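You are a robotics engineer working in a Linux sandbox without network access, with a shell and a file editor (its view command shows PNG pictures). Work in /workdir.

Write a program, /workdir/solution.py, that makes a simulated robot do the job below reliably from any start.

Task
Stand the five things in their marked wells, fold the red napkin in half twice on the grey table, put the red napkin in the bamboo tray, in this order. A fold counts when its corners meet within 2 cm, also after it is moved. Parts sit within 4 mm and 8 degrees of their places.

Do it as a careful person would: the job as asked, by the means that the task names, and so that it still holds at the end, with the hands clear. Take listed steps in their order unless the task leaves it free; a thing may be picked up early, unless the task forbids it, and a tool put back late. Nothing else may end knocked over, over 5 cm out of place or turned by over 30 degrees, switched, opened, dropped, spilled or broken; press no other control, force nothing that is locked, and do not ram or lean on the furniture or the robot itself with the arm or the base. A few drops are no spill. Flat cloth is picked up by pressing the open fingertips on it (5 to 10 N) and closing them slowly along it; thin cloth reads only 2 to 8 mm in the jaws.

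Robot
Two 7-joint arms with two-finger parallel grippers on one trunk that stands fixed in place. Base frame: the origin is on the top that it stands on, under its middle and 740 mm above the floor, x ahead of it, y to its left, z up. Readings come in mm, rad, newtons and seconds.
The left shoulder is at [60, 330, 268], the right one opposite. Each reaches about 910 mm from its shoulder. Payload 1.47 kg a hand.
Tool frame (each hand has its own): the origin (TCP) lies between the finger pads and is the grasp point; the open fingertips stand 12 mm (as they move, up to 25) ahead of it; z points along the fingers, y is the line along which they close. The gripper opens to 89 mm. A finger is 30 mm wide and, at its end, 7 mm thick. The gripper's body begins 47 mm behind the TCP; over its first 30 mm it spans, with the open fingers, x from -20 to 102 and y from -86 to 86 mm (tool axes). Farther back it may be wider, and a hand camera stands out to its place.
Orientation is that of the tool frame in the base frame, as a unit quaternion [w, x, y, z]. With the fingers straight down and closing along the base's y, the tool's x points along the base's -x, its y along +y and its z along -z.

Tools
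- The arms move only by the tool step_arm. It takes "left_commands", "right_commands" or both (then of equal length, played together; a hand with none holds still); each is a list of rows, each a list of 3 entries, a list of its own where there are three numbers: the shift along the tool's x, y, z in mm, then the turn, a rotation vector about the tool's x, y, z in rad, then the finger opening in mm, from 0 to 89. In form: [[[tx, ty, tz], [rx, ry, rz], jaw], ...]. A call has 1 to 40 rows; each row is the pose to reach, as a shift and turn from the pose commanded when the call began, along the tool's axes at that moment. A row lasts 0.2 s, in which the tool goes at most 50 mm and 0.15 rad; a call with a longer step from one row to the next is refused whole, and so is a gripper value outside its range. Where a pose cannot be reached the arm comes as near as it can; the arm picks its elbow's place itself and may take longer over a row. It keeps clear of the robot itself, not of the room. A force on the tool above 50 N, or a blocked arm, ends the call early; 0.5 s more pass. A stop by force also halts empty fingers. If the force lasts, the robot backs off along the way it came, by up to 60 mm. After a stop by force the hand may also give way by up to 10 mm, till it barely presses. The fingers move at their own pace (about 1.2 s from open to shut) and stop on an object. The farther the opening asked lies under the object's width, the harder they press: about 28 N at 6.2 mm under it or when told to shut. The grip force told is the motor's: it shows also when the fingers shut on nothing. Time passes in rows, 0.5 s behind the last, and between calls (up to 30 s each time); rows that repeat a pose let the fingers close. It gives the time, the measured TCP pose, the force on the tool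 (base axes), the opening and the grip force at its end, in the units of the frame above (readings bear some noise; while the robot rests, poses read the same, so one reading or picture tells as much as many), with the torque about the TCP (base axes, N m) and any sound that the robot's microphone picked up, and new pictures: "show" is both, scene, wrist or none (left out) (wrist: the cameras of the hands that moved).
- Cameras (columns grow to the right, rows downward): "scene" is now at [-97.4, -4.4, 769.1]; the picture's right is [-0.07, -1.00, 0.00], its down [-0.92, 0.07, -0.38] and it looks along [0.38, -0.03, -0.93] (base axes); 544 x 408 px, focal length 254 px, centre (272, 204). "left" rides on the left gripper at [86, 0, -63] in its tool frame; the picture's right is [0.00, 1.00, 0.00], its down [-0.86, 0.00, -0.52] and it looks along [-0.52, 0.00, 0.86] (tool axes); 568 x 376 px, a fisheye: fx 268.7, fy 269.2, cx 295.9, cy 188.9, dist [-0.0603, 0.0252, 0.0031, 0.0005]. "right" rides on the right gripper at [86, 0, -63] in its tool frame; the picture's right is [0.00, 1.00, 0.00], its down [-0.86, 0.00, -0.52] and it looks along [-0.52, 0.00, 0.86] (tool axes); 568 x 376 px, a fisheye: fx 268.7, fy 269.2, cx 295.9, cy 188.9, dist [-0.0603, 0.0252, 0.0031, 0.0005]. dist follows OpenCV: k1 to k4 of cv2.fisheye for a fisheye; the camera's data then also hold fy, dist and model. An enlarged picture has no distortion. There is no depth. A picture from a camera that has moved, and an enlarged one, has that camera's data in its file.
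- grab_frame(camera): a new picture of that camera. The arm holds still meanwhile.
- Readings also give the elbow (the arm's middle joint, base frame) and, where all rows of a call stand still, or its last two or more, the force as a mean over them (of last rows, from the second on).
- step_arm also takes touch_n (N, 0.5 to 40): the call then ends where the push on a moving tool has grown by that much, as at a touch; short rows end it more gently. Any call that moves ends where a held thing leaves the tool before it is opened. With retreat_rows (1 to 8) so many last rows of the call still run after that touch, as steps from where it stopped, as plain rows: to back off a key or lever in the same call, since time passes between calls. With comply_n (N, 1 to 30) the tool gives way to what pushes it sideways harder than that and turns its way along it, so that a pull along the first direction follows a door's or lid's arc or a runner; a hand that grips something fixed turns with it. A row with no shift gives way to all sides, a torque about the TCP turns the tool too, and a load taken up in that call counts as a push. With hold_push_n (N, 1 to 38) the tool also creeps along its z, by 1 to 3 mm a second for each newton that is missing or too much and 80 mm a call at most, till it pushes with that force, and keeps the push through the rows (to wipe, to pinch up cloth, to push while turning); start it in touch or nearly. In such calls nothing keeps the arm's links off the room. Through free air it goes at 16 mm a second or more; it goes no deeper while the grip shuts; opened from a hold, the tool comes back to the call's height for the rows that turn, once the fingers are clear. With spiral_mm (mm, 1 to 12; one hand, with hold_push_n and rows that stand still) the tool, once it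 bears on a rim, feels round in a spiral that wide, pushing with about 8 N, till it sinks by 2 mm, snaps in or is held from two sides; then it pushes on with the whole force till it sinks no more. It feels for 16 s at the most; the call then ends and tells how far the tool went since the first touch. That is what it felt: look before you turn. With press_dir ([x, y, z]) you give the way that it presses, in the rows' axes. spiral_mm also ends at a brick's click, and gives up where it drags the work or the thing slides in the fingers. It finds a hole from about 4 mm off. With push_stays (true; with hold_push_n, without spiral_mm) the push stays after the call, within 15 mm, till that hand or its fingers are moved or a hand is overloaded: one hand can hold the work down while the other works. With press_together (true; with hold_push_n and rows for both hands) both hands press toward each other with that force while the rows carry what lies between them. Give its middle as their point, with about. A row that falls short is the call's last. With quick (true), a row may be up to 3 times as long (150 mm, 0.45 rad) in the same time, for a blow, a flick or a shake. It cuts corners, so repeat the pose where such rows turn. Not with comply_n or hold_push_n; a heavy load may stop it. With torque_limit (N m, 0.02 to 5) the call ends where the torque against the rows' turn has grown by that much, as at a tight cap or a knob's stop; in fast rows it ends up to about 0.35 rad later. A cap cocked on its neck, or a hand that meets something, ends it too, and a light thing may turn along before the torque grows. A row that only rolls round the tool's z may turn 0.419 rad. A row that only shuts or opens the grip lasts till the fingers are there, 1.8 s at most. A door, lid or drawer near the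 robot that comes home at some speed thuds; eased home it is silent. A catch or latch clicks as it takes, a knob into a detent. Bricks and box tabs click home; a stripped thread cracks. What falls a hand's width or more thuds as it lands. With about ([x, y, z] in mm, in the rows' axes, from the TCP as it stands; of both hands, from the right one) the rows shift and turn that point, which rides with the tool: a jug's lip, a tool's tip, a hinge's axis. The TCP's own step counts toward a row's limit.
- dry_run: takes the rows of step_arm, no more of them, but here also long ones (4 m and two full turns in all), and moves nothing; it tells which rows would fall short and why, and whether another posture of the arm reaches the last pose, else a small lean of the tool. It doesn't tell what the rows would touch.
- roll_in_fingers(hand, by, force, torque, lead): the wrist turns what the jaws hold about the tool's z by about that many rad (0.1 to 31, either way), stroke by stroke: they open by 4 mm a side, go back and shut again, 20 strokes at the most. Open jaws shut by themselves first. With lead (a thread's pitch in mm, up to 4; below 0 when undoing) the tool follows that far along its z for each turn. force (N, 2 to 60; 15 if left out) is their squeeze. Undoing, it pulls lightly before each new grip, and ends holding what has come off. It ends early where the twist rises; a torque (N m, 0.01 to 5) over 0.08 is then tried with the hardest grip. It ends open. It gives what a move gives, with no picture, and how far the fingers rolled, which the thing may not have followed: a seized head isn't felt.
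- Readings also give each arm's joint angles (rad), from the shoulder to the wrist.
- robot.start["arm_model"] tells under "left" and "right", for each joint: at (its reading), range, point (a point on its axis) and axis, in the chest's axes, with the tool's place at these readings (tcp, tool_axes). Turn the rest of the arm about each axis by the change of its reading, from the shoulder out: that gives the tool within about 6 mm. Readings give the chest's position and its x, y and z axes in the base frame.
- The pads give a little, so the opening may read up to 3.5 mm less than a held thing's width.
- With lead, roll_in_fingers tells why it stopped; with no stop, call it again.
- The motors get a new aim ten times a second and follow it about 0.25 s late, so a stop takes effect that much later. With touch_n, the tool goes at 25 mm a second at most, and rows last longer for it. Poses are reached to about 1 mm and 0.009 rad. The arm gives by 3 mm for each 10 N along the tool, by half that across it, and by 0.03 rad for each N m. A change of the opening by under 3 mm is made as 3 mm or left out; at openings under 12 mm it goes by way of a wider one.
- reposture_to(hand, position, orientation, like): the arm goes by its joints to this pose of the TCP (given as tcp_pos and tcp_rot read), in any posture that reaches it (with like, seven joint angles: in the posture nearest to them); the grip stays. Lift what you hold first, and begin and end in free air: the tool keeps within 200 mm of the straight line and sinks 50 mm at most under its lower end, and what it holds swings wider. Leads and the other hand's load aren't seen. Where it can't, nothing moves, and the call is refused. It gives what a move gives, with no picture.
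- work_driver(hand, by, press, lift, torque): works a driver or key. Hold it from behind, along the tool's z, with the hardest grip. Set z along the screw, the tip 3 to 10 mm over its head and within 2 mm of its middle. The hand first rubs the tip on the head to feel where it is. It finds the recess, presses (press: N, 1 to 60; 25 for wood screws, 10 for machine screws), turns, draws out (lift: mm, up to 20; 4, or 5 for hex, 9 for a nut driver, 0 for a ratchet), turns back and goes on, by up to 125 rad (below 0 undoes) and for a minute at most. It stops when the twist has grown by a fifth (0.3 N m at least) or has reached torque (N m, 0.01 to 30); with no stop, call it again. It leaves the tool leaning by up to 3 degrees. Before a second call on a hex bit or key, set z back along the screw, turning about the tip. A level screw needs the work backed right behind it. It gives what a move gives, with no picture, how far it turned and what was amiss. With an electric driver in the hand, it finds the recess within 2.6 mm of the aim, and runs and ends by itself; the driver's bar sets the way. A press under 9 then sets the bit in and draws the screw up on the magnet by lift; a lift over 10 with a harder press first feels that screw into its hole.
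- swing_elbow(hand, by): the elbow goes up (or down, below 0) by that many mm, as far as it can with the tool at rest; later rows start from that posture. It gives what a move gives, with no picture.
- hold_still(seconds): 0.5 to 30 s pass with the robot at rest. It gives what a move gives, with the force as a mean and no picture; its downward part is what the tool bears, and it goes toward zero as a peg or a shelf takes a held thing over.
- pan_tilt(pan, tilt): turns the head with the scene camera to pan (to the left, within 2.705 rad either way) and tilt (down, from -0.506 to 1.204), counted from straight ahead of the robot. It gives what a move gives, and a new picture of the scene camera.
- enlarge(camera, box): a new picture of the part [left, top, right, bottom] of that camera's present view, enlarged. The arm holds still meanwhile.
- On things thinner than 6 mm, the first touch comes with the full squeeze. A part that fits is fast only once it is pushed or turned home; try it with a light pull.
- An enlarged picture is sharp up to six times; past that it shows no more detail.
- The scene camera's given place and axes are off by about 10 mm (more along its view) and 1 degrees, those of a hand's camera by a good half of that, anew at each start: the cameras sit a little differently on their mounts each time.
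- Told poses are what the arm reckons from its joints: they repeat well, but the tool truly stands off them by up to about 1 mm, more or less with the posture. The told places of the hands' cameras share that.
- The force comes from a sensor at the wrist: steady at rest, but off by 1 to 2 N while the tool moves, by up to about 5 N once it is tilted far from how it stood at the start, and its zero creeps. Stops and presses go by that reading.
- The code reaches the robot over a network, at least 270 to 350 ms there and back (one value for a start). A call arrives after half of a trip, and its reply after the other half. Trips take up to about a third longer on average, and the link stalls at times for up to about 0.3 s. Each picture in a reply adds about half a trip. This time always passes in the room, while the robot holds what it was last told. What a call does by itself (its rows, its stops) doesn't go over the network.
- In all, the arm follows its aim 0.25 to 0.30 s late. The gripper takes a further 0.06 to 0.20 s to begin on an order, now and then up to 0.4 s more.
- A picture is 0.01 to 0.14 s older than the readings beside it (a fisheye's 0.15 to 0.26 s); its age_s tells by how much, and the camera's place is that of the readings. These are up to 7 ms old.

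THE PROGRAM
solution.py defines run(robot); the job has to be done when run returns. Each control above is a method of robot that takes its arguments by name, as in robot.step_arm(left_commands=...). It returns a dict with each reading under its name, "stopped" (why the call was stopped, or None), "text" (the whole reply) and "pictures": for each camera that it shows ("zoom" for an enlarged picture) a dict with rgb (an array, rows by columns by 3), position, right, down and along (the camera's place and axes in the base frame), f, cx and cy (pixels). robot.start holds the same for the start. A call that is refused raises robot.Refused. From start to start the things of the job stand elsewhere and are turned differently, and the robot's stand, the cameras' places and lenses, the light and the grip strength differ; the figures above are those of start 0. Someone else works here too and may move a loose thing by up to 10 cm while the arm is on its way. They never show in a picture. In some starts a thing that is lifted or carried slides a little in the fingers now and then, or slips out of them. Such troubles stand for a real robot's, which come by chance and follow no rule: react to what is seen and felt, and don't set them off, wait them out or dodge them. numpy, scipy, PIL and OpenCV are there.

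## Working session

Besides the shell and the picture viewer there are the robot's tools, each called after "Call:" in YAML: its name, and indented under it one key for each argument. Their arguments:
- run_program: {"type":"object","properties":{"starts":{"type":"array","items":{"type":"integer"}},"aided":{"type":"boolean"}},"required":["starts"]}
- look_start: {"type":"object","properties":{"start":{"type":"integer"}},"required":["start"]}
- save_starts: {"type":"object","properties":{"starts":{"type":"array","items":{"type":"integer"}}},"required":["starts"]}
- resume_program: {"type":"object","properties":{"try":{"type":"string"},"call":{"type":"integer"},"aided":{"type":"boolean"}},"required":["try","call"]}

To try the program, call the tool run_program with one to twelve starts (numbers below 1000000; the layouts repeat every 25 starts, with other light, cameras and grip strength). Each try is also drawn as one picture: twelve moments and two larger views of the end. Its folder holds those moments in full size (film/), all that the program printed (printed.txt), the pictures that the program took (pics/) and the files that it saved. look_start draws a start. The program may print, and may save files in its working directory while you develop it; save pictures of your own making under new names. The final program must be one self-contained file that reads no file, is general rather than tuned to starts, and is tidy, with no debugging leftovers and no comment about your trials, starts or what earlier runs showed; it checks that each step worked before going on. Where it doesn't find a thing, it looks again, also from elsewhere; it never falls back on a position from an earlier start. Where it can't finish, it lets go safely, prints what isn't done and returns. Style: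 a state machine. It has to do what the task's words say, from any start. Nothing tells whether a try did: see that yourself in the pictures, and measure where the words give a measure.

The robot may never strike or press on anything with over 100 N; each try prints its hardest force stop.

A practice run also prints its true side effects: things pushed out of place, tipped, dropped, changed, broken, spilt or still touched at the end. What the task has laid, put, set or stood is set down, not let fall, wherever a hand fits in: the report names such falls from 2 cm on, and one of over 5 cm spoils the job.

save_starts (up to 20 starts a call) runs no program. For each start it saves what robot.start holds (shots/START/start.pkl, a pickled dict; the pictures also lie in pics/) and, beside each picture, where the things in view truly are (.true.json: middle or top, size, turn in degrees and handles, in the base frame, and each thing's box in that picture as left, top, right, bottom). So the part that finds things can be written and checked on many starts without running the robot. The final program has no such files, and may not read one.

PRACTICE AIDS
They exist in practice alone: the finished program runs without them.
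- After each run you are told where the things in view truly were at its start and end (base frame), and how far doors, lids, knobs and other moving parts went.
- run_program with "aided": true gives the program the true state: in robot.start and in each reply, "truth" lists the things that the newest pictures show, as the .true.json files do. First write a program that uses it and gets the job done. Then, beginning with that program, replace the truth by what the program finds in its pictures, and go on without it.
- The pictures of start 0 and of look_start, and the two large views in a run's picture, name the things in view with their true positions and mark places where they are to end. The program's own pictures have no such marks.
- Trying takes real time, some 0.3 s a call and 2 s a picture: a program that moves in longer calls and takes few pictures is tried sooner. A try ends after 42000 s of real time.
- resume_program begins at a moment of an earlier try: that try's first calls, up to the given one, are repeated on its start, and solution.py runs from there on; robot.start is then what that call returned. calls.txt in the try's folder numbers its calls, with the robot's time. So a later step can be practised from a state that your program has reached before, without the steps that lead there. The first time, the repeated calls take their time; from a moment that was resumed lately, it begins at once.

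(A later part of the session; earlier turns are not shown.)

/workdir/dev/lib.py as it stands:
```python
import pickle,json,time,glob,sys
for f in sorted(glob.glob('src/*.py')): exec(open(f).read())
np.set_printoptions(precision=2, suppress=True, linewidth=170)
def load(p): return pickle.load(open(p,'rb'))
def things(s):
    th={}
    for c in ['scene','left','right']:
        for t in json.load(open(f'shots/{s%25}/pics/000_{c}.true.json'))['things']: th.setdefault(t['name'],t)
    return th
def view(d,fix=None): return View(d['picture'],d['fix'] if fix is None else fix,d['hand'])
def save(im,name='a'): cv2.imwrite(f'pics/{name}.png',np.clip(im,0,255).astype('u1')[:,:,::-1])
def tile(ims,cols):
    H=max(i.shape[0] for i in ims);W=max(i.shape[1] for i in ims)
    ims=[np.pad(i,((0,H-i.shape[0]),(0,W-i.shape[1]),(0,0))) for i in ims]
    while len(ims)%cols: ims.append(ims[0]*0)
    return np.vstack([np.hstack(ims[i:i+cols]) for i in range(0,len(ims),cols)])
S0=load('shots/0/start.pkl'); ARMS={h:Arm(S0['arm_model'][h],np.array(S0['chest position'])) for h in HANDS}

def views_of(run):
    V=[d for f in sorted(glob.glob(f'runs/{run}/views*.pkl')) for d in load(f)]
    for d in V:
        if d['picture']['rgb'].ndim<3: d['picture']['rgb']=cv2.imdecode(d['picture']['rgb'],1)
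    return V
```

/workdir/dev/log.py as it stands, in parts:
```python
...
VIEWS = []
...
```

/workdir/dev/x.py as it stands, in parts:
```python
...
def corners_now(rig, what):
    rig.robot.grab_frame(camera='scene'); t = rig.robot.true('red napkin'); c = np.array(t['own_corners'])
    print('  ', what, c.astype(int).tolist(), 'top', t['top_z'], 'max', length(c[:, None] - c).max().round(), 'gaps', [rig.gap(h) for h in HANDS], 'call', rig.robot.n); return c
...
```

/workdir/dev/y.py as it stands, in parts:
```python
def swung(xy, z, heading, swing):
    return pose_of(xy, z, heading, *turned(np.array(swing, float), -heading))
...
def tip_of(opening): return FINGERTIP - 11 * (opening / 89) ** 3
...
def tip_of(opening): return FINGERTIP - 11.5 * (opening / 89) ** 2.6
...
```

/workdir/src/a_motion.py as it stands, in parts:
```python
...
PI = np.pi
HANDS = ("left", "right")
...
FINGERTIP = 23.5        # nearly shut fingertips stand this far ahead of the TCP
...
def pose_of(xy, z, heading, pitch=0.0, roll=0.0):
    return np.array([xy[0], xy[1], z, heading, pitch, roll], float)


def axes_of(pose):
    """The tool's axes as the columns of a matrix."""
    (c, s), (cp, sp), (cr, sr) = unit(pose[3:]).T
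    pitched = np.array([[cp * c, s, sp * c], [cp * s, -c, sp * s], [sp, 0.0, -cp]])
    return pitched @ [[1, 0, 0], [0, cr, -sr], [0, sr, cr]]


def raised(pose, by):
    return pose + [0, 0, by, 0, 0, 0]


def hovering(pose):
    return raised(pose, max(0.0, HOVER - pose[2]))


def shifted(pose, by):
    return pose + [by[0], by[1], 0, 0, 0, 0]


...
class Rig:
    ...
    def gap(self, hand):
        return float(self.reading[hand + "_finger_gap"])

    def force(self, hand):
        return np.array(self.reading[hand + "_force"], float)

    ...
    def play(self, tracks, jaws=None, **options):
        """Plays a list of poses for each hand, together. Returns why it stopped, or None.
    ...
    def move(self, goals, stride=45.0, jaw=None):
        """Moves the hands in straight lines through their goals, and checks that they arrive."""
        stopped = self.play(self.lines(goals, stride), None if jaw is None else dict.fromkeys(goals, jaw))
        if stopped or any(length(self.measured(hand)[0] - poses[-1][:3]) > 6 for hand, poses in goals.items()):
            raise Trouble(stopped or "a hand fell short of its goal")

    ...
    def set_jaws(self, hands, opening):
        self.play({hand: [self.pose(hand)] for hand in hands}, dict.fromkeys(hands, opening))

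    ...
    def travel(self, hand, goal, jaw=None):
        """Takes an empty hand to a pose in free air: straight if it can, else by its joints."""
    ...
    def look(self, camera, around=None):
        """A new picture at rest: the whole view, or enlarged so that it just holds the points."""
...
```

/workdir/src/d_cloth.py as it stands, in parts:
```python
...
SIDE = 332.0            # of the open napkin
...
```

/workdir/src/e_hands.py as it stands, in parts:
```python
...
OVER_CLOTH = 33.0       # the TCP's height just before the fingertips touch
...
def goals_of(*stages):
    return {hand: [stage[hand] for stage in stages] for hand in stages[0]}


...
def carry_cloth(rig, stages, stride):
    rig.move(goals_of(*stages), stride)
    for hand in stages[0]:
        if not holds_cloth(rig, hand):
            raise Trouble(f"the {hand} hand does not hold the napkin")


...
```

```bash
cd /workdir; for f in build.py dev/log.py dev/fixed.py dev/trace.py dev/v1.py dev/x.py dev/y.py dev/vw.py dev/sum.py; do echo "### $f"; cat $f; done
```

```text
### build.py
"""build.py [dev tail files...]: concatenates src/*.py (and dev tails) into solution.py"""
import sys,glob
text=''.join(open(f).read() for f in sorted(glob.glob('src/*.py')))
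for f in sys.argv[1:]: text+='\n\n'+open(f).read()
open('solution.py','w').write(text); compile(text,'solution.py','exec'); print(len(text.split('\n')),'lines')
### dev/log.py
import sys, pickle, time, traceback
np.set_printoptions(precision=2, suppress=True, linewidth=170)
class Logged:
    """dev wrapper: logs calls"""
    def __init__(s, robot):
        s.r = robot; s.start = robot.start; s.Refused = robot.Refused; s.n = 0; s.f = open('calls.log', 'w'); s.truth = robot.start.get('truth'); s.t0=time.time()
        if len(s.start.get('pictures', {})) < 3:
            s.start = dict(s.start); s.start['pictures'] = dict(pickle.load(open('/workdir/shots/0/start.pkl', 'rb'))['pictures'], **s.start.get('pictures', {}))
    nap = None
    def __getattr__(s, name):
        def call(**kw):
            r = getattr(s.r, name)(**kw); s.n += 1
            if r.get('truth'): s.truth = r['truth']
            o = {k: (len(v) if k.endswith('commands') else v) for k, v in kw.items() if k not in ('like', 'orientation')}
            line = f"{s.n} {name} {o} real {time.time()-s.t0:.0f}"
            if 'right_tcp_pos' in r:
                hs = [h for h in HANDS if h + '_commands' in kw or kw.get('hand') == h]
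                line += f" t={r['clock']} " + ' '.join(f"|{h[0]} {r[h+'_tcp_pos']} F{r[h+'_force']} gap {r[h+'_finger_gap']} gf {r[h+'_grip_force']}" for h in hs) + f" {r['stopped']}"
            keys = ('clock','left_','right_','chest','head','left joints','right joints','left elbow','right elbow')
            if name not in ('enlarge','grab_frame'):
                for l in r['text'].split('\n'):
                    if l and not l.startswith(keys) and 'every row is in reach' not in l: line += '\n      > ' + l[:330]
            print(line, file=s.f, flush=True)
            return r
        return call
    def true(s, name):
        for t in s.truth or []:
            if t['name'] == name: return t
def keep(name, obj):
    pickle.dump(obj, open(name + '.pkl', 'wb'))
VIEWS = []
_look = Rig.look
def look_logged(self, camera, around=None):
    v = _look(self, camera, around)
    VIEWS.append(dict(picture=dict(v.picture, rgb=cv2.imencode('.png', np.asarray(v.picture['rgb'], np.uint8))[1]), hand=v.hand, fix=self.fix[camera].copy(), camera=camera, truth=self.robot.truth, n=self.robot.n, tag=getattr(self, 'tag', '')))
    return v
Rig.look = look_logged
def dev_run(main):
    def run(robot):
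        sys.stdout = open('log.txt', 'w', buffering=1)
        try: main(Logged(robot))
        except Exception: traceback.print_exc(file=sys.stdout)
        for i in range(0, len(VIEWS), 70): keep('views' + (str(i // 70) if i else ''), VIEWS[i:i + 70])
    return run
### dev/fixed.py
FIX = np.array([-0.6489991083952897, -0.5666983016593325, 4.95923738472077, -0.00046913073776190035, -0.0029383405060898673, -0.0033614319477180167]); TRAY_Y = 270
### dev/trace.py
# dev: traces states and key functions
def _wrap_state(name):
    f = getattr(Job, name)
    def g(self, *a):
        self.rig.tag = name; print('STATE', name, self.rig.reading['clock'], 'call', self.rig.robot.n)
        return f(self, *a)
    g.__name__ = name; setattr(Job, name, g)
for _n in 'recover locate_tray measure_wells survey_things pick carry place check_seat survey_napkin spread fold_once fold_again stow check_tray lay_down stand_up'.split():
    if hasattr(Job, _n): _wrap_state(_n)
def _corners(robot):
    t = robot.true('red napkin')
    return None if t is None else np.array(t['own_corners'])
_outl = Job.napkin_outlines
def _outl2(self, *a):
    o = _outl(self, *a); t = self.rig.robot.true('red napkin')
    if t:
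        c = np.array(t['own_corners']); print('   TRUE', c.astype(int).tolist(), t['lies_open'], 'top', t['top_z'], 'max', length(c[:, None] - c).max().round())
    sq, stray = square_of(o[len(o) // 2]); print('   square', sq.round().astype(int).tolist(), 'sides', length(sq - np.roll(sq, 1, 0)).round(), 'stray', round(stray, 1))
    self.rig.robot.nap = t
    return o
Job.napkin_outlines = _outl2
_pinch = pinch_cloth
def pinch_cloth(rig, pinches, *a, **k):
    t = getattr(rig.robot, 'nap', None)
    if isinstance(t, dict):
        c = np.array(t['own_corners'])
        print('   pinch', a, {h: (p[:2].round().tolist(), float(round(p[3], 1)), 'corner', int(length(c[:, :2] - p[:2]).argmin()), round(length(c[:, :2] - p[:2]).min())) for h, p in pinches.items()})
    try: _pinch(rig, pinches, *a, **k)
    finally: print('   pinched', [rig.gap(h) for h in pinches])
_feel = Rig.feel
def _feel2(self, goals, *a):
    r = _feel(self, goals, *a)
    print('   feel', r, [(self.measured(h)[0].round(1).tolist(), float(round(self.measured(h)[0][2] - goals[h][-1][2], 1)), self.force(h).tolist()) for h in goals]); return r
Rig.feel = _feel2
_tt = trace_top
def trace_top(view, kind, place, floor, *a):
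    r = _tt(view, kind, place, floor, *a); print('   top', kind.label, floor, None if r is None else r - place); return r
def main(robot):
    job = Job(robot)
    if 'VARY' in globals(): VARY(robot)
    if robot.start['clock'] > 5:
        job.rig.fix['right'] = FIX; job.waiting = []; job.tray = np.array([300.5, TRAY_Y, 0.]); job.wells = {'x': 0}
        job.locate_tray = RESUME(job) if 'RESUME' in globals() else job.locate_tray
    job.run()
run = dev_run(main)
### dev/v1.py
import os
def VARY(robot):
    global FOLD_DRIFT
    s = int(os.getcwd().split('start')[-1]); FOLD_DRIFT = (0.0, 12.0, 23.0)[s % 3]; print('FOLD_DRIFT', FOLD_DRIFT)
_rec = Job.recover
def recover(self):
    held = self.held; lost = held and not self.still_held()
    nxt = _rec(self)
    if lost:
        self.rig.tag = 'lost'
        for pose in (*OVERVIEWS, *LOOKOUTS):
            self.rig.travel('right', pose, 89); self.rig.look('right')
        print('LOST', self.rig.robot.true(held.name))
        if self.rig.robot.true(held.name).get('tilt', 90) > 20: return None
    return nxt
Job.recover = recover
MOST_SPREADS = 6
### dev/x.py
# dev: runs the first line of dev/queue.txt as code
def corners_now(rig, what):
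    rig.robot.grab_frame(camera='scene'); t = rig.robot.true('red napkin'); c = np.array(t['own_corners'])
    print('  ', what, c.astype(int).tolist(), 'top', t['top_z'], 'max', length(c[:, None] - c).max().round(), 'gaps', [rig.gap(h) for h in HANDS], 'call', rig.robot.n); return c
def tips_view(rig, hand, tag, r=45):
    rig.tag = tag; p = rig.pose(hand); m = p[:3] + 15 * axes_of(p)[:, 2]
    return rig.look(hand, m + np.array([[a, b, c] for a in (-r / 2, r / 2) for b in (-r, r) for c in (-r / 2, r / 2)]) @ axes_of(p).T)
def edge_pose(place, inward, heading, opening, inside, roll, pitch=0.0):
    side = np.sign(np.sin(inward - heading))
    pose = pose_of(np.array(place) + (inside - opening / 2) * unit(inward), OVER_CLOTH, heading, pitch, side * roll)
    return shifted(pose, -FINGERTIP * axes_of(pose)[:2, 2])
def edge_grip(rig, hand, place, inward, heading, opening=40, inside=30, roll=0.06, force=8, pin=1.0, pitch=0.0, shots=False, go=True):
    pose = edge_pose(place, inward, heading, opening, inside, roll, pitch)
    if go: rig.travel(hand, raised(pose, 60), opening)
    rig.move({hand: [raised(pose, 20), pose]}, 35, opening)
    openings = np.r_[[opening] * 7, np.linspace(opening, 0, int(opening / 5) + 1)[1:], 0]
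    start = rig.pose(hand); poses = [shifted(start, pin * (opening - now) / 2 * unit(inward)) for now in openings]
    if shots:
        for a, b in ((0, 7), (7, 7 + int(opening / 10)), (7 + int(opening / 10), len(openings))):
            z = rig.pose(hand)[2]
            rig.play({hand: [np.r_[p[:2], z, p[3:]] for p in poses[a:b]]}, {hand: openings[a:b]}, hold_push_n=force); tips_view(rig, hand, 'closing')
    else: rig.play({hand: poses}, {hand: openings}, hold_push_n=force)
    z = rig.measured(hand)[0][2]
    rig.play({hand: [raised(rig.pose(hand), 14)]}); rig.aim[hand] = rig.measured(hand)
    print('   edge grip', hand, place, dict(opening=opening, inside=inside, roll=roll, force=force, pin=pin, pitch=pitch), 'z', z, 'gap', rig.gap(hand))
def main(robot):
    lines = open('/workdir/dev/queue.txt').read().strip().split('\n')
    open('/workdir/dev/queue.txt', 'w').write('\n'.join(lines[1:]) + '\n')
    print('CODE', lines[0])
    rig = Rig(robot); rig.fix['right'] = FIX; rig.tag = 'nap'
    exec(lines[0], dict(globals(), rig=rig))
run = dev_run(main)
### dev/y.py
def swung(xy, z, heading, swing):
    return pose_of(xy, z, heading, *turned(np.array(swing, float), -heading))
def fold2(rig, M=(318, 61), O=(318, -105), back=13, head=0.0, roll=0.045, inside=28, opening=38, lean=0.5, splay=0.3, oopen=36, out=10, drag=45, end=425, aside=22, wide=20, low=37, **k):
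    M, O = np.array(M, float), np.array(O, float)
    rig.travel('right', ASIDE)
    edge_grip(rig, 'left', M - (back, 0), -PI / 2, head, opening, inside, roll, **k)
    p = rig.pose('left'); rig.move({'left': [swung(p[:2] + (0, out), p[2] + 3, head, (0, -splay))]})
    pin = swung(O + (0, 18), OVER_CLOTH, -PI / 2, (0, 0.1))
    rig.travel('right', hovering(pin), oopen); take_hold(rig, {'right': pin}, oopen)
    corners_now(rig, 'pinched')
    xy = {h: rig.pose(h)[:2] for h in HANDS}; heads = {'left': head, 'right': -PI / 2}; side = {'left': -splay, 'right': 0.1}
    drop = 150; run = drop + drag; x0 = O[0]; start = end - run
    def stage(x, z, l=0.0): return {h: swung(xy[h] + (x - x0, 0), z, heads[h], (-l, side[h])) for h in HANDS}
    up = [stage(x0 + s * (start - x0), 48 + r * drop) for s, r in ((0, 0.2), (0, 0.5), (0.08, 0.8), (0.3, 1), (0.65, 1), (1, 1))]
    carry_cloth(rig, up, 25); rig.tag = 'hanging'; rig.look('right'); corners_now(rig, 'hanging')
    carry_cloth(rig, [stage(start + a, z, lean * a / run) for a, z in ((0.45 * drag, drop + 24), (drag + 25, drop - 5), (run - 25, 55), (run, low))], 25)
    rig.tag = 'down'; rig.look('left'); corners_now(rig, 'down')
    rig.set_jaws(HANDS, 26)
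    poses = {'left': shifted(rig.pose('left'), (0, wide)), 'right': shifted(rig.pose('right'), (aside, 0))}
    rig.move(goals_of({h: raised(p, 12) for h, p in poses.items()}, {h: raised(p, 70) for h, p in poses.items()}), 35)
    rig.move({'left': [pose_of(poses['left'][:2] + (0, 150), 200, head)], 'right': [pose_of((400, -20), 200, -PI / 2)]})
    rig.tag = 'laid'; rig.look('right'); corners_now(rig, 'LAID')
def edge_grips(rig, places, inward, opening=38, inside=28, roll=0.045, force=8, shut=0, go=True, last=2):
    heads = {'left': PI / 2, 'right': -PI / 2}
    poses = {h: edge_pose(places[h], inward, heads[h], opening, inside, roll) for h in HANDS}
    if go:
        for h in HANDS[::-1]: rig.travel(h, hovering(poses[h]), opening)
    rig.move(goals_of({h: raised(p, 20) for h, p in poses.items()}, poses), 35, opening)
    openings = np.r_[[opening] * 7, np.linspace(opening, shut, int(opening / 5) + 1)[1:], [shut] * last]
    rig.play({h: [shifted(rig.pose(h), (opening - now) / 2 * unit(inward)) for now in openings] for h in HANDS}, dict.fromkeys(HANDS, openings), hold_push_n=force)
    print('   pressed', [(rig.gap(h), rig.reading[h + '_grip_force'], rig.reading[h + '_ft_torque']) for h in HANDS])
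    rig.play({h: [raised(rig.pose(h), 14)] for h in HANDS}); rig.aim.update({h: rig.measured(h) for h in HANDS})
    print('   gripped', [(rig.gap(h), rig.reading[h + '_grip_force']) for h in HANDS])
def classic(rig, x0=151, x1=484, ys=(44, -89), inside=28, lean=0.6, top=115, short=28, low=36, brush=35, release=26, rise=6, **k):
    way = np.sign(x1 - x0); heads = {'left': PI / 2, 'right': -PI / 2}; Y = dict(zip(HANDS, ys))
    edge_grips(rig, {h: (x0, Y[h]) for h in HANDS}, 0.0 if way > 0 else PI, inside=inside, **k)
    rig.tag = 'gripped'; tips_view(rig, 'left', 'gripped', 60); tips_view(rig, 'right', 'gripped', 60); corners_now(rig, 'gripped')
    a, b = x0 + way * inside, x1 - way * short
    def stage(x, z, l):
        out = {h: swung((x, Y[h]), z, heads[h], (-way * l, 0)) for h in HANDS}
        return {h: np.r_[p[:3] - FINGERTIP * axes_of(p)[:, 2], p[3:]] for h, p in out.items()}
    path = [stage(a + s * (b - a), z, l * lean) for s, z, l in ((0.1, 0.5 * top, 0), (0.28, 0.88 * top, 0.1), (0.5, top, 0.4), (0.72, 0.85 * top, 0.7), (0.9, 0.48 * top, 1), (1, low - FINGERTIP, 1))]
    carry_cloth(rig, path[:3], 25); rig.tag = 'top'; rig.look('left'); corners_now(rig, 'top')
    carry_cloth(rig, path[3:], 25); tips_view(rig, 'left', 'down', 60); corners_now(rig, 'down')
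    rig.set_jaws(HANDS, release); tips_view(rig, 'left', 'open', 60); corners_now(rig, 'open')
    poses = {h: shifted(rig.pose(h), (way * brush, 0)) for h in HANDS}
    rig.move(goals_of({h: raised(p, rise) for h, p in poses.items()}, {h: pose_of(p, 120, p[3]) for h, p in poses.items()}), 35)
    rig.move({'left': [pose_of((400, 200), 220, PI / 2)], 'right': [pose_of(((x0 + 3 * x1) / 4, -20), 190, -PI / 2)]})
    rig.tag = 'laid'; rig.look('right'); corners_now(rig, 'LAID')
def slide_top(rig, xs, y, by, force=4):
    poses = {'left': pose_of((xs[0], y), OVER_CLOTH, PI), 'right': pose_of((xs[1], y), OVER_CLOTH, 0.0)}
    for h in HANDS[::-1]: rig.travel(h, hovering(poses[h]), 30)
    rig.move(goals_of({h: raised(p, 20) for h, p in poses.items()}, poses), 35, 30)
    rig.play({h: [shifted(rig.pose(h), (0, s * by)) for s in np.r_[np.zeros(7), np.linspace(0, 1, 6), 1]] for h in HANDS}, hold_push_n=force)
    rig.move({h: [raised(rig.pose(h), 30), hovering(rig.pose(h))] for h in HANDS}); corners_now(rig, 'slid')
def strip_pinch(place, outward, depth, pitch):
    """the fingertips' outer edge lands depth inside the place"""
    pose = pose_of(np.array(place) - depth * unit(outward), OVER_CLOTH, outward, -pitch)
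    low = axes_of(pose) @ [15, 0, FINGERTIP]
    return np.r_[pose[:2] - low[:2], 9.5 - low[2], pose[3:]]
def strip_fold(rig, M, O, depth=4, pitch=0.2, opening=46, end=425, aside=22, shots=True):
    pin = {'left': strip_pinch(M, PI / 2, depth, pitch), 'right': strip_pinch(O, -PI / 2, 8, 0.05)}
    for h in HANDS[::-1]: rig.travel(h, hovering(pin[h]), opening)
    if shots:
        rig.move(goals_of({h: raised(p, 25) for h, p in pin.items()}, pin), 35, opening); tips_view(rig, 'left', 'over', 45)
    pinch_cloth(rig, pin, opening, (0, 0)); print('   gripped', [(rig.gap(h), rig.reading[h + '_grip_force']) for h in HANDS])
    tips_view(rig, 'left', 'gripped', 60); corners_now(rig, 'gripped')
    course = Course(np.array((end, -25)), 0.0, SIDE / 2 - 16, PI / 2, 0.5); apart = length(span_of(pin)) - 5
    stages = course.lifting({h: pose_of(rig.pose(h), OVER_CLOTH + 15, p[3]) for h, p in pin.items()}, apart)
    carry_cloth(rig, stages, 25); rig.tag = 'hanging'; rig.look('left'); corners_now(rig, 'hanging')
    carry_cloth(rig, course.laying(stages[-1]), 25); corners_now(rig, 'down')
    rig.set_jaws(HANDS, 26); lift_off(rig, HANDS, (aside, 0))
    rig.tag = 'laid'; rig.look('left'); corners_now(rig, 'LAID')
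def tip_of(opening): return FINGERTIP - 11 * (opening / 89) ** 3
def squeeze(rig, hands, a, b, force, step=4, dwell=1, settle=0):
    ops = np.r_[[a] * settle, np.repeat(np.linspace(a, b, int(abs(a - b) / step) + 1)[1:], dwell), b]
    rig.play({h: [raised(rig.pose(h), tip_of(o) - tip_of(a)) for o in ops] for h in hands}, dict.fromkeys(hands, ops), hold_push_n=force)
def probe(rig, places, sets, by=24):
    for i, (opening, force, step, dwell) in enumerate(sets):
        pin = {h: pose_of(p, tip_of(opening) + 8, PI / 2) for h, p in places.items()}
        if i == 0:
            for h in HANDS[::-1]: rig.travel(h, hovering(pin[h]), opening)
        rig.move(goals_of({h: raised(p, 10) for h, p in pin.items()}, pin), 35, opening)
        squeeze(rig, places, opening, opening - by, force, step, dwell, 7)
        print('  ', rig.robot.n, opening, force, step, dwell, [(rig.gap(h), rig.measured(h)[0][2], rig.force(h)[2]) for h in places])
        for h in places:
            rig.tag = f'{h[0]} {opening} {force} {step} {dwell}'; p = rig.pose(h)
            rig.robot.n; v = rig.robot.enlarge(camera=h, box=[190, 150, 400, 290])['pictures']['zoom']
            VIEWS.append(dict(picture=dict(v, rgb=cv2.imencode('.png', np.asarray(v['rgb'], np.uint8))[1]), n=rig.robot.n, tag=rig.tag))
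        squeeze(rig, places, opening - by, opening, force, 6)
        rig.move({h: [raised(rig.pose(h), 14)] for h in places})
    corners_now(rig, 'end')
def tip_of(opening): return FINGERTIP - 11.5 * (opening / 89) ** 2.6
def wide_pinch(rig, pin, opening, force, drift=(0, 0), shut=0, step=4):
    pin = {h: np.r_[p[:2], tip_of(opening) + 9, p[3:]] for h, p in pin.items()}
    rig.move(goals_of({h: raised(p, 25) for h, p in pin.items()}, pin), 35, opening)
    ops = np.r_[[opening] * 10, np.linspace(opening, shut, int((opening - shut) / step) + 1)[1:], shut]
    rig.play({h: [raised(shifted(rig.pose(h), np.multiply(drift, 1 - o / opening)), tip_of(o) - tip_of(opening)) for o in ops] for h in pin}, dict.fromkeys(pin, ops), hold_push_n=force)
    print('   pressed', [(rig.gap(h), rig.reading[h + '_grip_force'], float(rig.measured(h)[0][2]), float(rig.force(h)[2])) for h in pin])
    rig.play({h: [raised(rig.pose(h), 14)] for h in pin}); rig.aim.update({h: rig.measured(h) for h in pin})
    print('   gripped', [(rig.gap(h), rig.reading[h + '_grip_force']) for h in pin])
def wide_fold(rig, ends, opening=70, force=3, end=(425, -25), aside=22, floor=0.0, drag=45, drift=(0, 0), lean=0.5, release=26, bite=None, **k):
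    ends = np.array(ends, float); along = angle_of(ends[1] - ends[0])
    poses = [pose_of(e + s * 16 * unit(along), OVER_CLOTH, along + (PI if s > 0 else 0)) for e, s in zip(ends, (1, -1))]
    pin = dict(zip(HANDS, sorted(poses, key=lambda p: -p[1])))
    for h in HANDS[::-1]: rig.travel(h, hovering(pin[h]), opening)
    wide_pinch(rig, pin, opening, force, drift, **k); tips_view(rig, 'left', 'gripped', 50); corners_now(rig, 'gripped')
    course = Course(np.array(end), 0.0, SIDE / 2 - (opening / 2 if bite is None else bite), PI / 2, lean, floor, drag); apart = length(span_of(pin)) - 3
    stages = course.lifting({h: pose_of(rig.pose(h), OVER_CLOTH + 15, p[3]) for h, p in pin.items()}, apart)
    carry_cloth(rig, stages, 25); corners_now(rig, 'hanging')
    carry_cloth(rig, course.laying(stages[-1]), 25); corners_now(rig, 'down')
    rig.set_jaws(HANDS, release); lift_off(rig, HANDS, (aside, 0))
    rig.tag = 'laid'; rig.look('left'); corners_now(rig, 'LAID')
def seen_corners(rig):
    rig.park_left(); rig.travel('right', LOOKOUTS[1], 89); rig.tag = 'survey'; q = square_of(napkin_outline(rig.look('right')))[0]; print('   seen', q.round().tolist()); return q
def unpinch(rig, hands, opening, force=3, drift=(0, 0), step=5):
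    ops = np.r_[[0] * 10, np.linspace(0, opening, int(opening / step) + 1)[1:], opening]
    rig.play({h: [raised(shifted(rig.pose(h), np.multiply(drift, o / opening)), tip_of(o) - tip_of(0)) for o in ops] for h in hands}, dict.fromkeys(hands, ops), hold_push_n=force)
    rig.play({h: [raised(rig.pose(h), 25)] for h in hands})
def pick_place(rig, pin, opening=75, force=3, up=70, shift=(0, 0), **k):
    for h in sorted(pin, reverse=True): rig.travel(h, raised(pin[h], 60), opening)
    wide_pinch(rig, pin, opening, force, **k); h0 = list(pin)[0]; corners_now(rig, 'gripped')
    rig.move({h: [raised(rig.pose(h), up)] for h in pin}, 25); rig.tag = 'up'; rig.look(h0); corners_now(rig, 'up')
    rig.move({h: [shifted(pose_of(rig.pose(h), 36, pin[h][3]), shift)] for h in pin}, 20); corners_now(rig, 'down')
    unpinch(rig, list(pin), opening + 4, force); rig.move({h: [raised(rig.pose(h), 90)] for h in pin}); rig.tag = 'laid'; rig.look(h0); corners_now(rig, 'LAID')
### dev/vw.py
"""vw.py RUN[:tagfilter] ... : tiles saved views"""
import sys
exec(open('dev/lib.py').read())
ims=[]; cols=4; W=320
for a in sys.argv[1:]:
    if a.startswith("w="): W=int(a[2:])
for a in sys.argv[1:]:
    if a.startswith('cols='): cols=int(a[5:]); continue
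    if a.startswith('w='): W=int(a[2:]); continue
    run,*f=a.split(':')
    for d in views_of(run):
        if f and not any(x==d['tag'] or x==str(d['n']) for x in f): continue
        im=np.ascontiguousarray(d['picture']['rgb']).astype('u1'); im=cv2.resize(im,(W,int(im.shape[0]*W/im.shape[1])),interpolation=cv2.INTER_AREA)
        im=(255*(im/255.)**0.7).astype('u1')
        cv2.putText(im,f"{run.replace('_start',' s')} {d['n']} {d['tag']}",(3,12),0,0.4,(255,255,0),1); ims.append(im)
save(tile(ims,cols))
### dev/sum.py
import sys,re,glob,os
# compact trace: sum.py RUN [cloth]
for d in sorted(glob.glob(f'runs/{sys.argv[1]}*'),key=lambda d:int(d.split('start')[1])):
    out=[]
    for l in open(d+'/log.txt'):
        l=l.rstrip()
        m=re.match(r'STATE (\w+) ([\d.]+) call (\d+)',l)
        if m:
            if m[1] in('spread','fold_once','fold_again','stow','lay_down','stand_up'): out.append(f'{m[1].upper()}@{m[3]}')
            elif m[1]=='check_seat': out.append('+')
            last=m[3]
        elif l.startswith('Trouble'): out.append(f'[{l[9:60]}@{last}]')
        elif 'TRUE' in l: m=re.search(r'\]\] ([\d.]+) top [\d.]+ max ([\d.]+)',l); out.append(f'{m[1]}'+(f'/{m[2][:-2]}' if float(m[2])<60 else ''))
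        elif l.startswith('   pinch '): out.append(''.join(f'{h[0]}{c}' if int(x)<45 else f'{h[0]}x' for h,c,x in re.findall(r"'(left|right)': .*?'corner', (\d), (\d+)",l)))
        elif l.startswith('   pinched') and re.search(r'[\[ ]0\.[04]',l): out.append('miss')
        elif l.startswith(('Not done','The job','Traceback','LOST')): out.append(l[:70])
    short=[]
    for o in out:
        key=re.sub(r'@\d+','',o)
        if short and o[0]=='[' and key==re.sub(r'@\d+|\*+','',short[-1]): short[-1]+='*'
        else: short.append(o)
    print(os.path.basename(d)+':',' '.join(short).replace('+ +','++').replace('+ +','++'))
```

```bash
cd /workdir; cat > dev/z.py <<'EOF'
HEADS = {'left': PI / 2, 'right': -PI / 2}
def at_tip(hand, x, y, z, lean, opening=0.0):
    """outer (+x) fingertip at x, y, z; the fingers lean toward -x"""
    pose = swung((x, y), z, HEADS[hand], (-lean, 0))
    return np.r_[pose[:3] - tip_of(opening) * axes_of(pose)[:, 2] - opening / 2 * np.array([np.cos(lean), 0, -np.sin(lean)]), pose[3:]]
def tips(ys, x, z, lean, opening=0.0): return {h: at_tip(h, x, y, z, lean, opening) for h, y in ys.items()}
def slide(rig, ys, x, by, force=4):
    poses = {h: pose_of((x, y), OVER_CLOTH, HEADS[h]) for h, y in ys.items()}
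    for h in HANDS[::-1]: rig.travel(h, hovering(poses[h]), 30)
    rig.move(goals_of({h: raised(p, 20) for h, p in poses.items()}, poses), 35, 30)
    rig.play({h: [shifted(rig.pose(h), (s * by, 0)) for s in np.r_[np.zeros(7), np.linspace(0, 1, 8), 1]] for h in HANDS}, hold_push_n=force)
    rig.move({h: [raised(rig.pose(h), 30), raised(rig.pose(h), 80)] for h in HANDS}); corners_now(rig, 'slid')
def jaw_view(rig, hand, tag):
    rig.tag = tag; v = rig.robot.enlarge(camera=hand, box=[150, 110, 440, 310])['pictures']['zoom']
    VIEWS.append(dict(picture=dict(v, rgb=cv2.imencode('.png', np.asarray(v['rgb'], np.uint8))[1]), n=rig.robot.n, tag=rig.tag))
def face_grip(rig, ys, end, edge=495, lean=0.5, opening=70, depth=25, shots=True, top=5):
    rig.move(goals_of(tips(ys, end + 16, 50, lean, opening), tips(ys, end + 16, -depth, lean, opening)), 30, opening)
    x1 = max(edge + 6, end - (depth - 3) * np.tan(lean))
    rig.move(goals_of(tips(ys, x1, -depth, lean, opening)), 15)
    if shots: jaw_view(rig, list(ys)[0], 'under')
    s = np.linspace(0, 1, 11)[1:]
    ops = opening * (1 - s)
    stages = [tips(ys, x1 + (edge + 2 - x1) * t ** 2, -depth + (depth + top) * t, lean, o) for t, o in zip(s, ops)]
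    for a, b in ((0, 5), (5, 10)) if shots else ((0, 10),):
        print('   stop', rig.play(goals_of(*stages[a:b]), dict.fromkeys(ys, ops[a:b])))
        if shots and a == 0: jaw_view(rig, list(ys)[0], 'half')
    rig.set_jaws(list(ys), 0)
    print('   gripped', [(rig.gap(h), rig.reading[h + '_grip_force'], rig.force(h)) for h in ys])
    if shots:
        for h in ys: jaw_view(rig, h, 'shut ' + h)
    corners_now(rig, 'gripped')
def reverse(rig, ys, edge=495, over=25, bite=25):
    L = SIDE - bite
    carry_cloth(rig, [tips(ys, x, z, l) for x, z, l in ((edge - 8, 60, 0.45), (edge - 70, 190, 0.2), (edge - 110, L + 25, 0), (edge + 25, L + 25, -0.2), (edge + 25, L - 55, -0.2))], 35)
    corners_now(rig, 'hanging')
    run = L - over
    carry_cloth(rig, [tips(ys, edge - a, z, l) for a, z, l in ((50, run - 60, -0.2), (150, run - 160, -0.2), (run - 22, 35, -0.2))], 30)
    rig.tag = 'reversed'; rig.look('left'); return corners_now(rig, 'reversed')
def page(rig, ys, to, top=115, lean=0.5, low=9):
    a = rig.pose('left')[0]
    path = [tips(ys, a + s * (to - a), z, l) for s, z, l in ((0.1, 0.65 * top, -0.1), (0.28, 0.92 * top, 0.05), (0.5, top, 0.4 * lean), (0.72, 0.85 * top, 0.7 * lean), (0.9, 0.48 * top, lean), (1, low, lean))]
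    carry_cloth(rig, path[:4], 25); rig.tag = 'turning'; rig.look('left'); corners_now(rig, 'turning')
    carry_cloth(rig, path[4:], 20); jaw_view(rig, 'left', 'down'); corners_now(rig, 'down')
def let_go(rig, ys, x, z=9, lean=0.5, opening=50, out=40, sink=12):
    s = np.linspace(0, 1, 9)[1:]
    rig.play(goals_of(*[tips(ys, x + out * t, z - sink * t, lean, opening * t) for t in s]), dict.fromkeys(ys, opening * s))
    jaw_view(rig, list(ys)[0], 'open'); corners_now(rig, 'open')
    rig.move(goals_of(tips(ys, x + out + 10, z + 10, lean, opening), tips(ys, x + out, 90, lean, opening)), 25)
    for h in ys: rig.tag = 'laid ' + h; rig.look(h)
    return corners_now(rig, 'LAID')
EOF
cat > dev/queue.txt <<'EOF'
ys = {'left': 44, 'right': -89}; slide(rig, ys, 440, 33); face_grip(rig, ys, 520); c = reverse(rig, ys); x = c[:, 0].max() - 25; page(rig, ys, x); let_go(rig, ys, x)
EOF
python3 build.py dev/log.py dev/fixed.py dev/y.py dev/z.py dev/x.py
```

```text
1768 lines
```

Call:
resume_program:
  try: "041_start0"
  call: 180
  aided: true

```text
start 0: the program ran to its end; ended at 429 s after 39 calls; force stops 0; side effects: none; picture: runs/050_start0/film.png
truly, at the start (base frame, mm): salt shaker middle [89.0, -233.0, 32.0], turned -155.0 degrees; pepper shaker middle [356.0, -372.0, 32.0], turned -31.0 degrees; oil cruet middle [430.0, -299.0, 38.0], turned -31.0 degrees; toothpick case middle [225.0, -190.0, 36.0], turned 85.0 degrees; water cup middle [337.0, -213.0, 36.0], turned -119.0 degrees; red napkin middle [321.0, -45.0, 18.0], its own corners [[302.0, -93.0, 1.0], [224.0, -34.0, 17.0], [289.0, 75.0, 1.0], [430.0, -140.0, 3.0]], 32% lying open; grey table top [153.0, -15.0, 0.0], turned -90.0 degrees; taste tray top [341.0, 270.0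, 5.0], turned 90.0 degrees; hand grip middle [285.0, -560.0, 6.0], turned 90.0 degrees; bamboo tray middle [301.0, 270.0, 10.0], turned 90.0 degrees; seed catcher middle [285.0, -655.0, 10.0], turned 90.0 degrees; cap nut middle [195.0, -555.0, 9.0], turned -90.0 degrees
truly, at the end (base frame, mm): salt shaker middle [188.0, 169.0, 37.0], turned 92.0 degrees; pepper shaker middle [188.0, 215.0, 37.0], turned 9.0 degrees; oil cruet middle [188.0, 264.0, 43.0], turned -28.0 degrees; toothpick case middle [187.0, 308.0, 41.0], turned 60.0 degrees; water cup middle [188.0, 359.0, 41.0], turned -111.0 degrees; red napkin middle [452.0, -17.0, 0.0], its own corners [[525.0, 59.0, -7.0], [529.0, 60.0, -25.0], [517.0, 63.0, -34.0], [522.0, 58.0, -2.0]], 23% lying open; grey table top [153.0, -15.0, 0.0], turned -90.0 degrees; taste tray top [340.0, 270.0, 5.0], turned 90.0 degrees; bamboo tray middle [300.0, 270.0, 10.0], turned 90.0 degrees
truly, parts that move: red mailer left inner wall turns from 90 (shut) to 0 (open) degrees: 0 at the start, 0 to 0 on the way, 0 at the end; red mailer left wall top turns from 90 (shut) to 0 (open) degrees: 0 at the start, 0 to 0 on the way, 0 at the end; red mailer left outer wall turns from 90 (shut) to 0 (open) degrees: -0 at the start, -0 to -0 on the way, -0 at the end; red mailer left front ear turns from 90 (shut) to 0 (open) degrees: -0 at the start, -0 to -0 on the way, -0 at the end; red mailer left back ear turns from 90 (shut) to 0 (open) degrees: 0 at the start, 0 to 0 on the way, 0 at the end; red mailer front wall turns from 90 (shut) to 0 (open) degrees: 0 at the start, 0 to 0 on the way, 0 at the end
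```

```bash
cd /workdir; cat runs/050_start0/log.txt; python3 dev/vw.py 050_start0 w=380 cols=4
```

```text
CODE ys = {'left': 44, 'right': -89}; slide(rig, ys, 440, 33); face_grip(rig, ys, 520); c = reverse(rig, ys); x = c[:, 0].max() - 25; page(rig, ys, x); let_go(rig, ys, x)
   slid [[517, 59, -7], [185, 64, 1], [181, 64, 9], [513, 59, 2]] top 9.0 max 336.0 gaps [30.0, 30.0] call 7
   stop None
   stop None
   gripped [(3.2, 8.6, array([ 0. , -0.5,  1.7])), (2.0, 27.9, array([-0.1,  0.4,  2.1]))]
   gripped [[507, 59, 20], [187, 64, 1], [183, 64, 9], [506, 58, 19]] top 20.0 max 324.0 gaps [3.2, 2.0] call 17
   hanging [[519, 59, 270], [555, 57, -64], [538, 62, -69], [519, 58, 266]] top 270.0 max 340.0 gaps [2.4, 2.0] call 19
   reversed [[234, 59, 53], [527, 60, -20], [516, 63, -32], [234, 58, 50]] top 53.0 max 302.0 gaps [2.4, 2.0] call 23
   turning [[434, 58, 114], [526, 60, -21], [515, 63, -32], [433, 58, 112]] top 114.0 max 167.0 gaps [2.4, 2.0] call 27
   down [[513, 59, 24], [535, 60, -17], [523, 63, -29], [511, 58, 23]] top 24.0 max 54.0 gaps [2.8, 2.0] call 30
   open [[525, 59, -7], [529, 60, -25], [517, 63, -34], [522, 58, -2]] top 18.0 max 33.0 gaps [49.6, 50.4] call 33
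   LAID [[525, 59, -7], [529, 60, -25], [517, 63, -34], [522, 58, -2]] top 18.0 max 33.0 gaps [49.6, 50.4] call 39
```

View /workdir/pics/a.png

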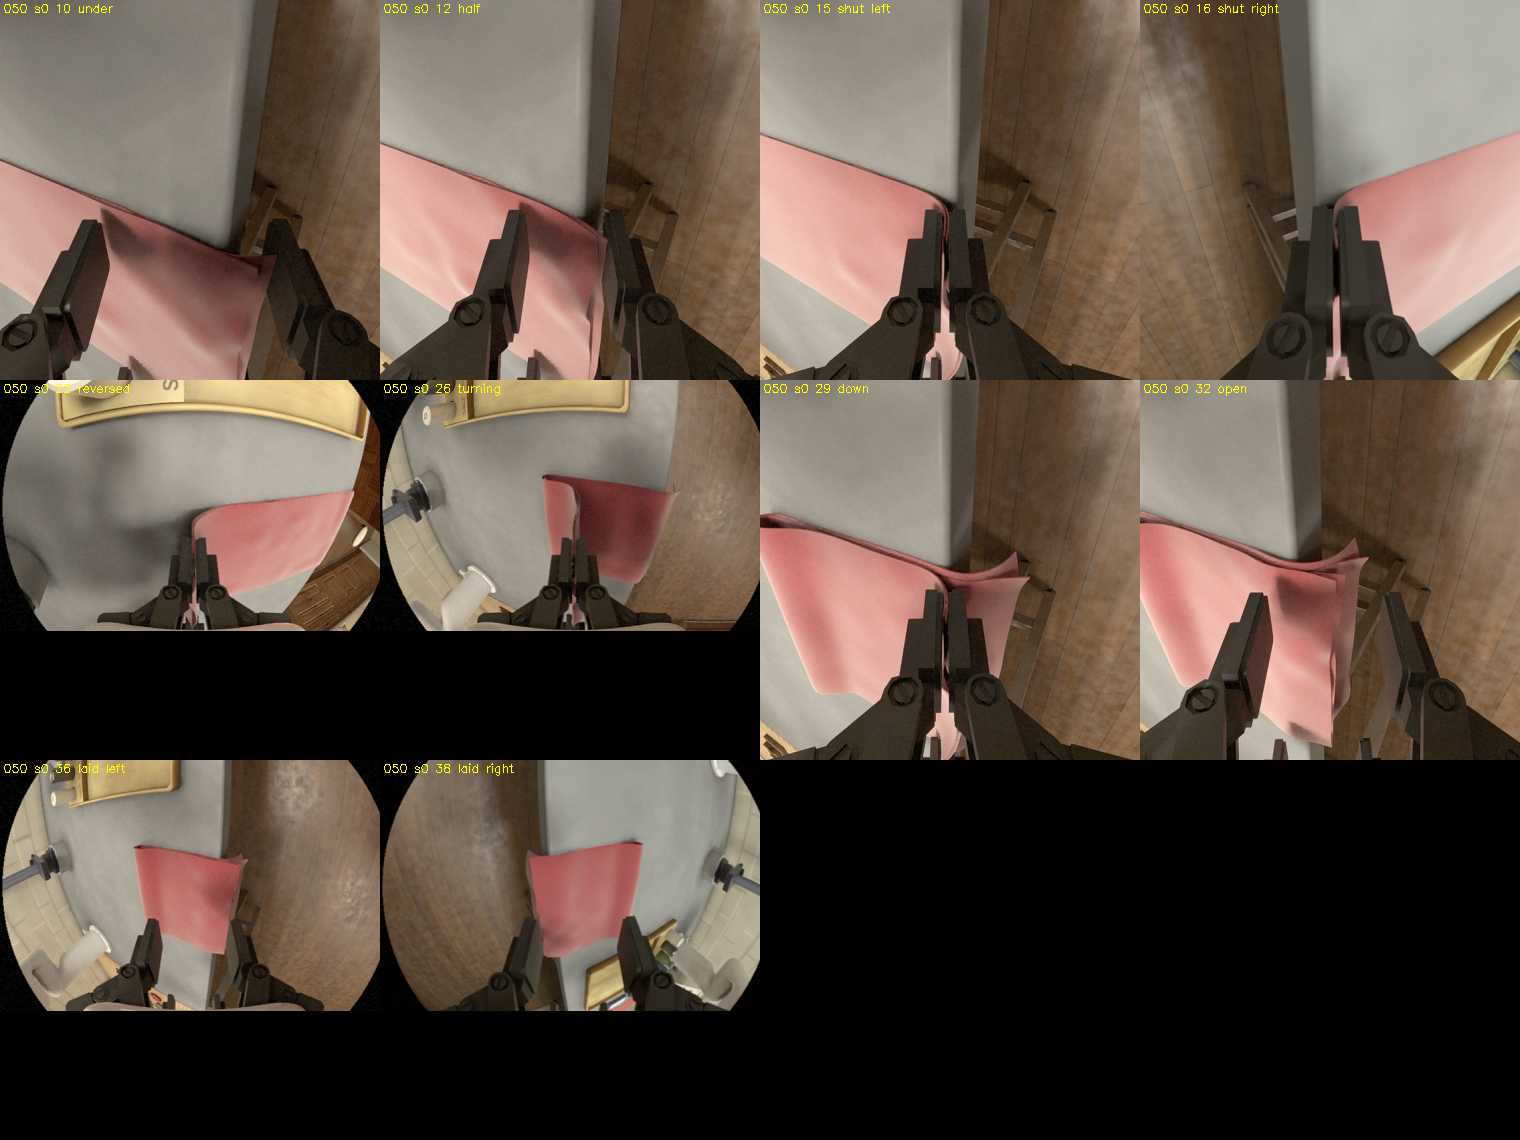

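```bash
cd /workdir; sed -n '200,206p' runs/050_start0/calls.txt | cut -c1-150; cat >> dev/z.py <<'EOF'
def to_tray(rig, ys, x=400, ty=270, lean=0.35, swing=0.2, L=146, drag=25, low=14):
    mid = np.mean(list(ys.values())); goal = ty - 33 - mid
    def stage(x, dy, z, l, opening=0.0):
        out = tips({h: y + dy for h, y in ys.items()}, x, z, l, opening)
        p = out['right']; tip = p[:3] + FINGERTIP * axes_of(p)[:, 2]; p = p - [0, 0, 0, 0, swing * dy / goal, 0]
        out['right'] = np.r_[tip - FINGERTIP * axes_of(p)[:, 2], p[3:]]; return out
    x0 = x - L - drag + 20
    carry_cloth(rig, [stage(487, 0, 50, 0.45), stage(450, 0, 130, 0.25), stage(410, 0, L + 45, 0.1), stage(330, goal / 2, L + 50, 0), stage(max(x0, 275), goal, L + 45, 0)], 35)
    rig.tag = 'over tray'; rig.look('left'); corners_now(rig, 'over tray')
    carry_cloth(rig, [stage(max(x0, 275), goal, L + 12, 0), stage(x0 + 45, goal, L - 20, 0.1), stage(x - 35, goal, 50, lean), stage(x, goal, low, lean)], 25)
    jaw_view(rig, 'left', 'in tray'); corners_now(rig, 'in tray')
    s = np.linspace(0, 1, 7)[1:]
    rig.play(goals_of(*[stage(x + 28 * t, goal, low, lean, 30 * t) for t in s]), dict.fromkeys(ys, 30 * s)); jaw_view(rig, 'left', 'open'); corners_now(rig, 'open')
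    rig.move(goals_of(stage(x + 36, goal, 35, lean, 30), stage(x + 20, goal, 130, lean / 2, 30)), 25)
    rig.tag = 'stowed'; rig.look('left'); corners_now(rig, 'STOWED')
EOF
cat > dev/queue.txt <<'EOF'
ys = {'left': 44, 'right': -89}; rig.jaw.update(left=0, right=0); rig.move({h: [shifted(rig.pose(h), (-23, 0))] for h in HANDS}, 20); c = corners_now(rig, 'dragged'); page(rig, ys, 497); c = let_go(rig, ys, 497, sink=6); face_grip(rig, ys, c[:, 0].max()); to_tray(rig, ys)
EOF
python3 build.py dev/log.py dev/fixed.py dev/y.py dev/z.py dev/x.py
```

```text
200 408.4 s step_arm
201 409.7 s hold_still
202 410.0 s grab_frame
203 410.6 s grab_frame
204 413.8 s step_arm
205 415.2 s hold_still
206 415.5 s grab_frame
1783 lines
```

Call:
resume_program:
  try: "050_start0"
  call: 203
  aided: true

```text
start 0: the program ran to its end; ended at 445 s after 28 calls; force stops 0; side effects: taste napkin is still touched; picture: runs/051_start0/film.png
truly, at the start (base frame, mm): salt shaker middle [89.0, -233.0, 32.0], turned -155.0 degrees; pepper shaker middle [356.0, -372.0, 32.0], turned -31.0 degrees; oil cruet middle [430.0, -299.0, 38.0], turned -31.0 degrees; toothpick case middle [225.0, -190.0, 36.0], turned 85.0 degrees; water cup middle [337.0, -213.0, 36.0], turned -119.0 degrees; red napkin middle [321.0, -45.0, 18.0], its own corners [[302.0, -93.0, 1.0], [224.0, -34.0, 17.0], [289.0, 75.0, 1.0], [430.0, -140.0, 3.0]], 32% lying open; grey table top [153.0, -15.0, 0.0], turned -90.0 degrees; taste tray top [341.0, 270.0, 5.0], turned 90.0 degrees; hand grip middle [285.0, -560.0, 6.0], turned 90.0 degrees; bamboo tray middle [301.0, 270.0, 10.0], turned 90.0 degrees; seed catcher middle [285.0, -655.0, 10.0], turned 90.0 degrees; cap nut middle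 [195.0, -555.0, 9.0], turned -90.0 degrees
truly, at the end (base frame, mm): salt shaker middle [188.0, 169.0, 37.0], turned 92.0 degrees; pepper shaker middle [188.0, 215.0, 37.0], turned 9.0 degrees; oil cruet middle [188.0, 264.0, 43.0], turned -28.0 degrees; toothpick case middle [187.0, 308.0, 41.0], turned 60.0 degrees; water cup middle [188.0, 359.0, 41.0], turned -111.0 degrees; red napkin middle [482.0, -5.0, 2.0], its own corners [[508.0, 65.0, -30.0], [508.0, 70.0, -30.0], [501.0, 71.0, -34.0], [506.0, 66.0, -12.0]], 16% lying open; grey table top [153.0, -15.0, 0.0], turned -90.0 degrees; taste tray top [340.0, 270.0, 5.0], turned 90.0 degrees; bamboo tray middle [300.0, 270.0, 10.0], turned 90.0 degrees
truly, parts that move: red mailer left inner wall turns from 90 (shut) to 0 (open) degrees: 0 at the start, 0 to 0 on the way, 0 at the end; red mailer left wall top turns from 90 (shut) to 0 (open) degrees: 0 at the start, 0 to 0 on the way, 0 at the end; red mailer left outer wall turns from 90 (shut) to 0 (open) degrees: -0 at the start, -0 to -0 on the way, -0 at the end; red mailer left front ear turns from 90 (shut) to 0 (open) degrees: -0 at the start, -0 to -0 on the way, -0 at the end; red mailer left back ear turns from 90 (shut) to 0 (open) degrees: 0 at the start, 0 to 0 on the way, 0 at the end; red mailer front wall turns from 90 (shut) to 0 (open) degrees: 0 at the start, 0 to 0 on the way, 0 at the end
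```

```bash
cd /workdir; cat runs/051_start0/log.txt; python3 dev/vw.py 051_start0 w=380 cols=4
```

```text
CODE ys = {'left': 44, 'right': -89}; rig.jaw.update(left=0, right=0); rig.move({h: [shifted(rig.pose(h), (-23, 0))] for h in HANDS}, 20); c = corners_now(rig, 'dragged'); page(rig, ys, 497); c = let_go(rig, ys, 497, sink=6); face_grip(rig, ys, c[:, 0].max()); to_tray(rig, ys)
   dragged [[211, 59, 52], [515, 61, 6], [517, 64, -9], [211, 58, 49]] top 52.0 max 312.0 gaps [2.4, 2.0] call 2
   turning [[422, 57, 114], [515, 61, 6], [517, 64, -9], [420, 56, 112]] top 114.0 max 156.0 gaps [2.4, 2.0] call 6
   down [[504, 56, 24], [517, 62, 6], [519, 63, -9], [503, 56, 23]] top 25.0 max 37.0 gaps [2.8, 2.0] call 9
   open [[540, 56, 12], [545, 62, 2], [524, 64, -32], [536, 57, 13]] top 15.0 max 47.0 gaps [49.6, 50.4] call 12
   LAID [[520, 64, -46], [521, 67, -46], [507, 70, -49], [522, 64, -40]] top 16.0 max 18.0 gaps [49.6, 50.4] call 18
   stop None
   stop None
   gripped [(8.4, 27.9, array([ 7. , -1.6,  1.8])), (6.0, 18.7, array([ 5.6,  1.1, -0.7]))]
   gripped [[508, 65, -30], [508, 70, -30], [501, 71, -34], [506, 66, -12]] top 33.0 max 23.0 gaps [8.4, 6.0] call 28
Traceback (most recent call last):
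  File "solution.py", line 1548, in run
    try: main(Logged(robot))
         ~~~~^^^^^^^^^^^^^^^
  File "solution.py", line 1781, in main
    exec(lines[0], dict(globals(), rig=rig))
    ~~~~^^^^^^^^^^^^^^^^^^^^^^^^^^^^^^^^^^^^
  File "<string>", line 1, in <module>
  File "solution.py", line 1741, in to_tray
    carry_cloth(rig, [stage(487, 0, 50, 0.45), stage(450, 0, 130, 0.25), stage(410, 0, L + 45, 0.1), stage(330, goal / 2, L + 50, 0), stage(max(x0, 275), goal, L + 45, 0)], 35)
    ~~~~~~~~~~~^^^^^^^^^^^^^^^^^^^^^^^^^^^^^^^^^^^^^^^^^^^^^^^^^^^^^^^^^^^^^^^^^^^^^^^^^^^^^^^^^^^^^^^^^^^^^^^^^^^^^^^^^^^^^^^^^^^^^^^^^^^^^^^^^^^^^^^^^^^^^^^^^^^^^^^^^^^^^^^^^
  File "solution.py", line 1113, in carry_cloth
    rig.move(goals_of(*stages), stride)
    ~~~~~~~~^^^^^^^^^^^^^^^^^^^^^^^^^^^
  File "solution.py", line 307, in move
    raise Trouble(stopped or "a hand fell short of its goal")
<run_path>.Trouble: an elbow would meet the wall
```

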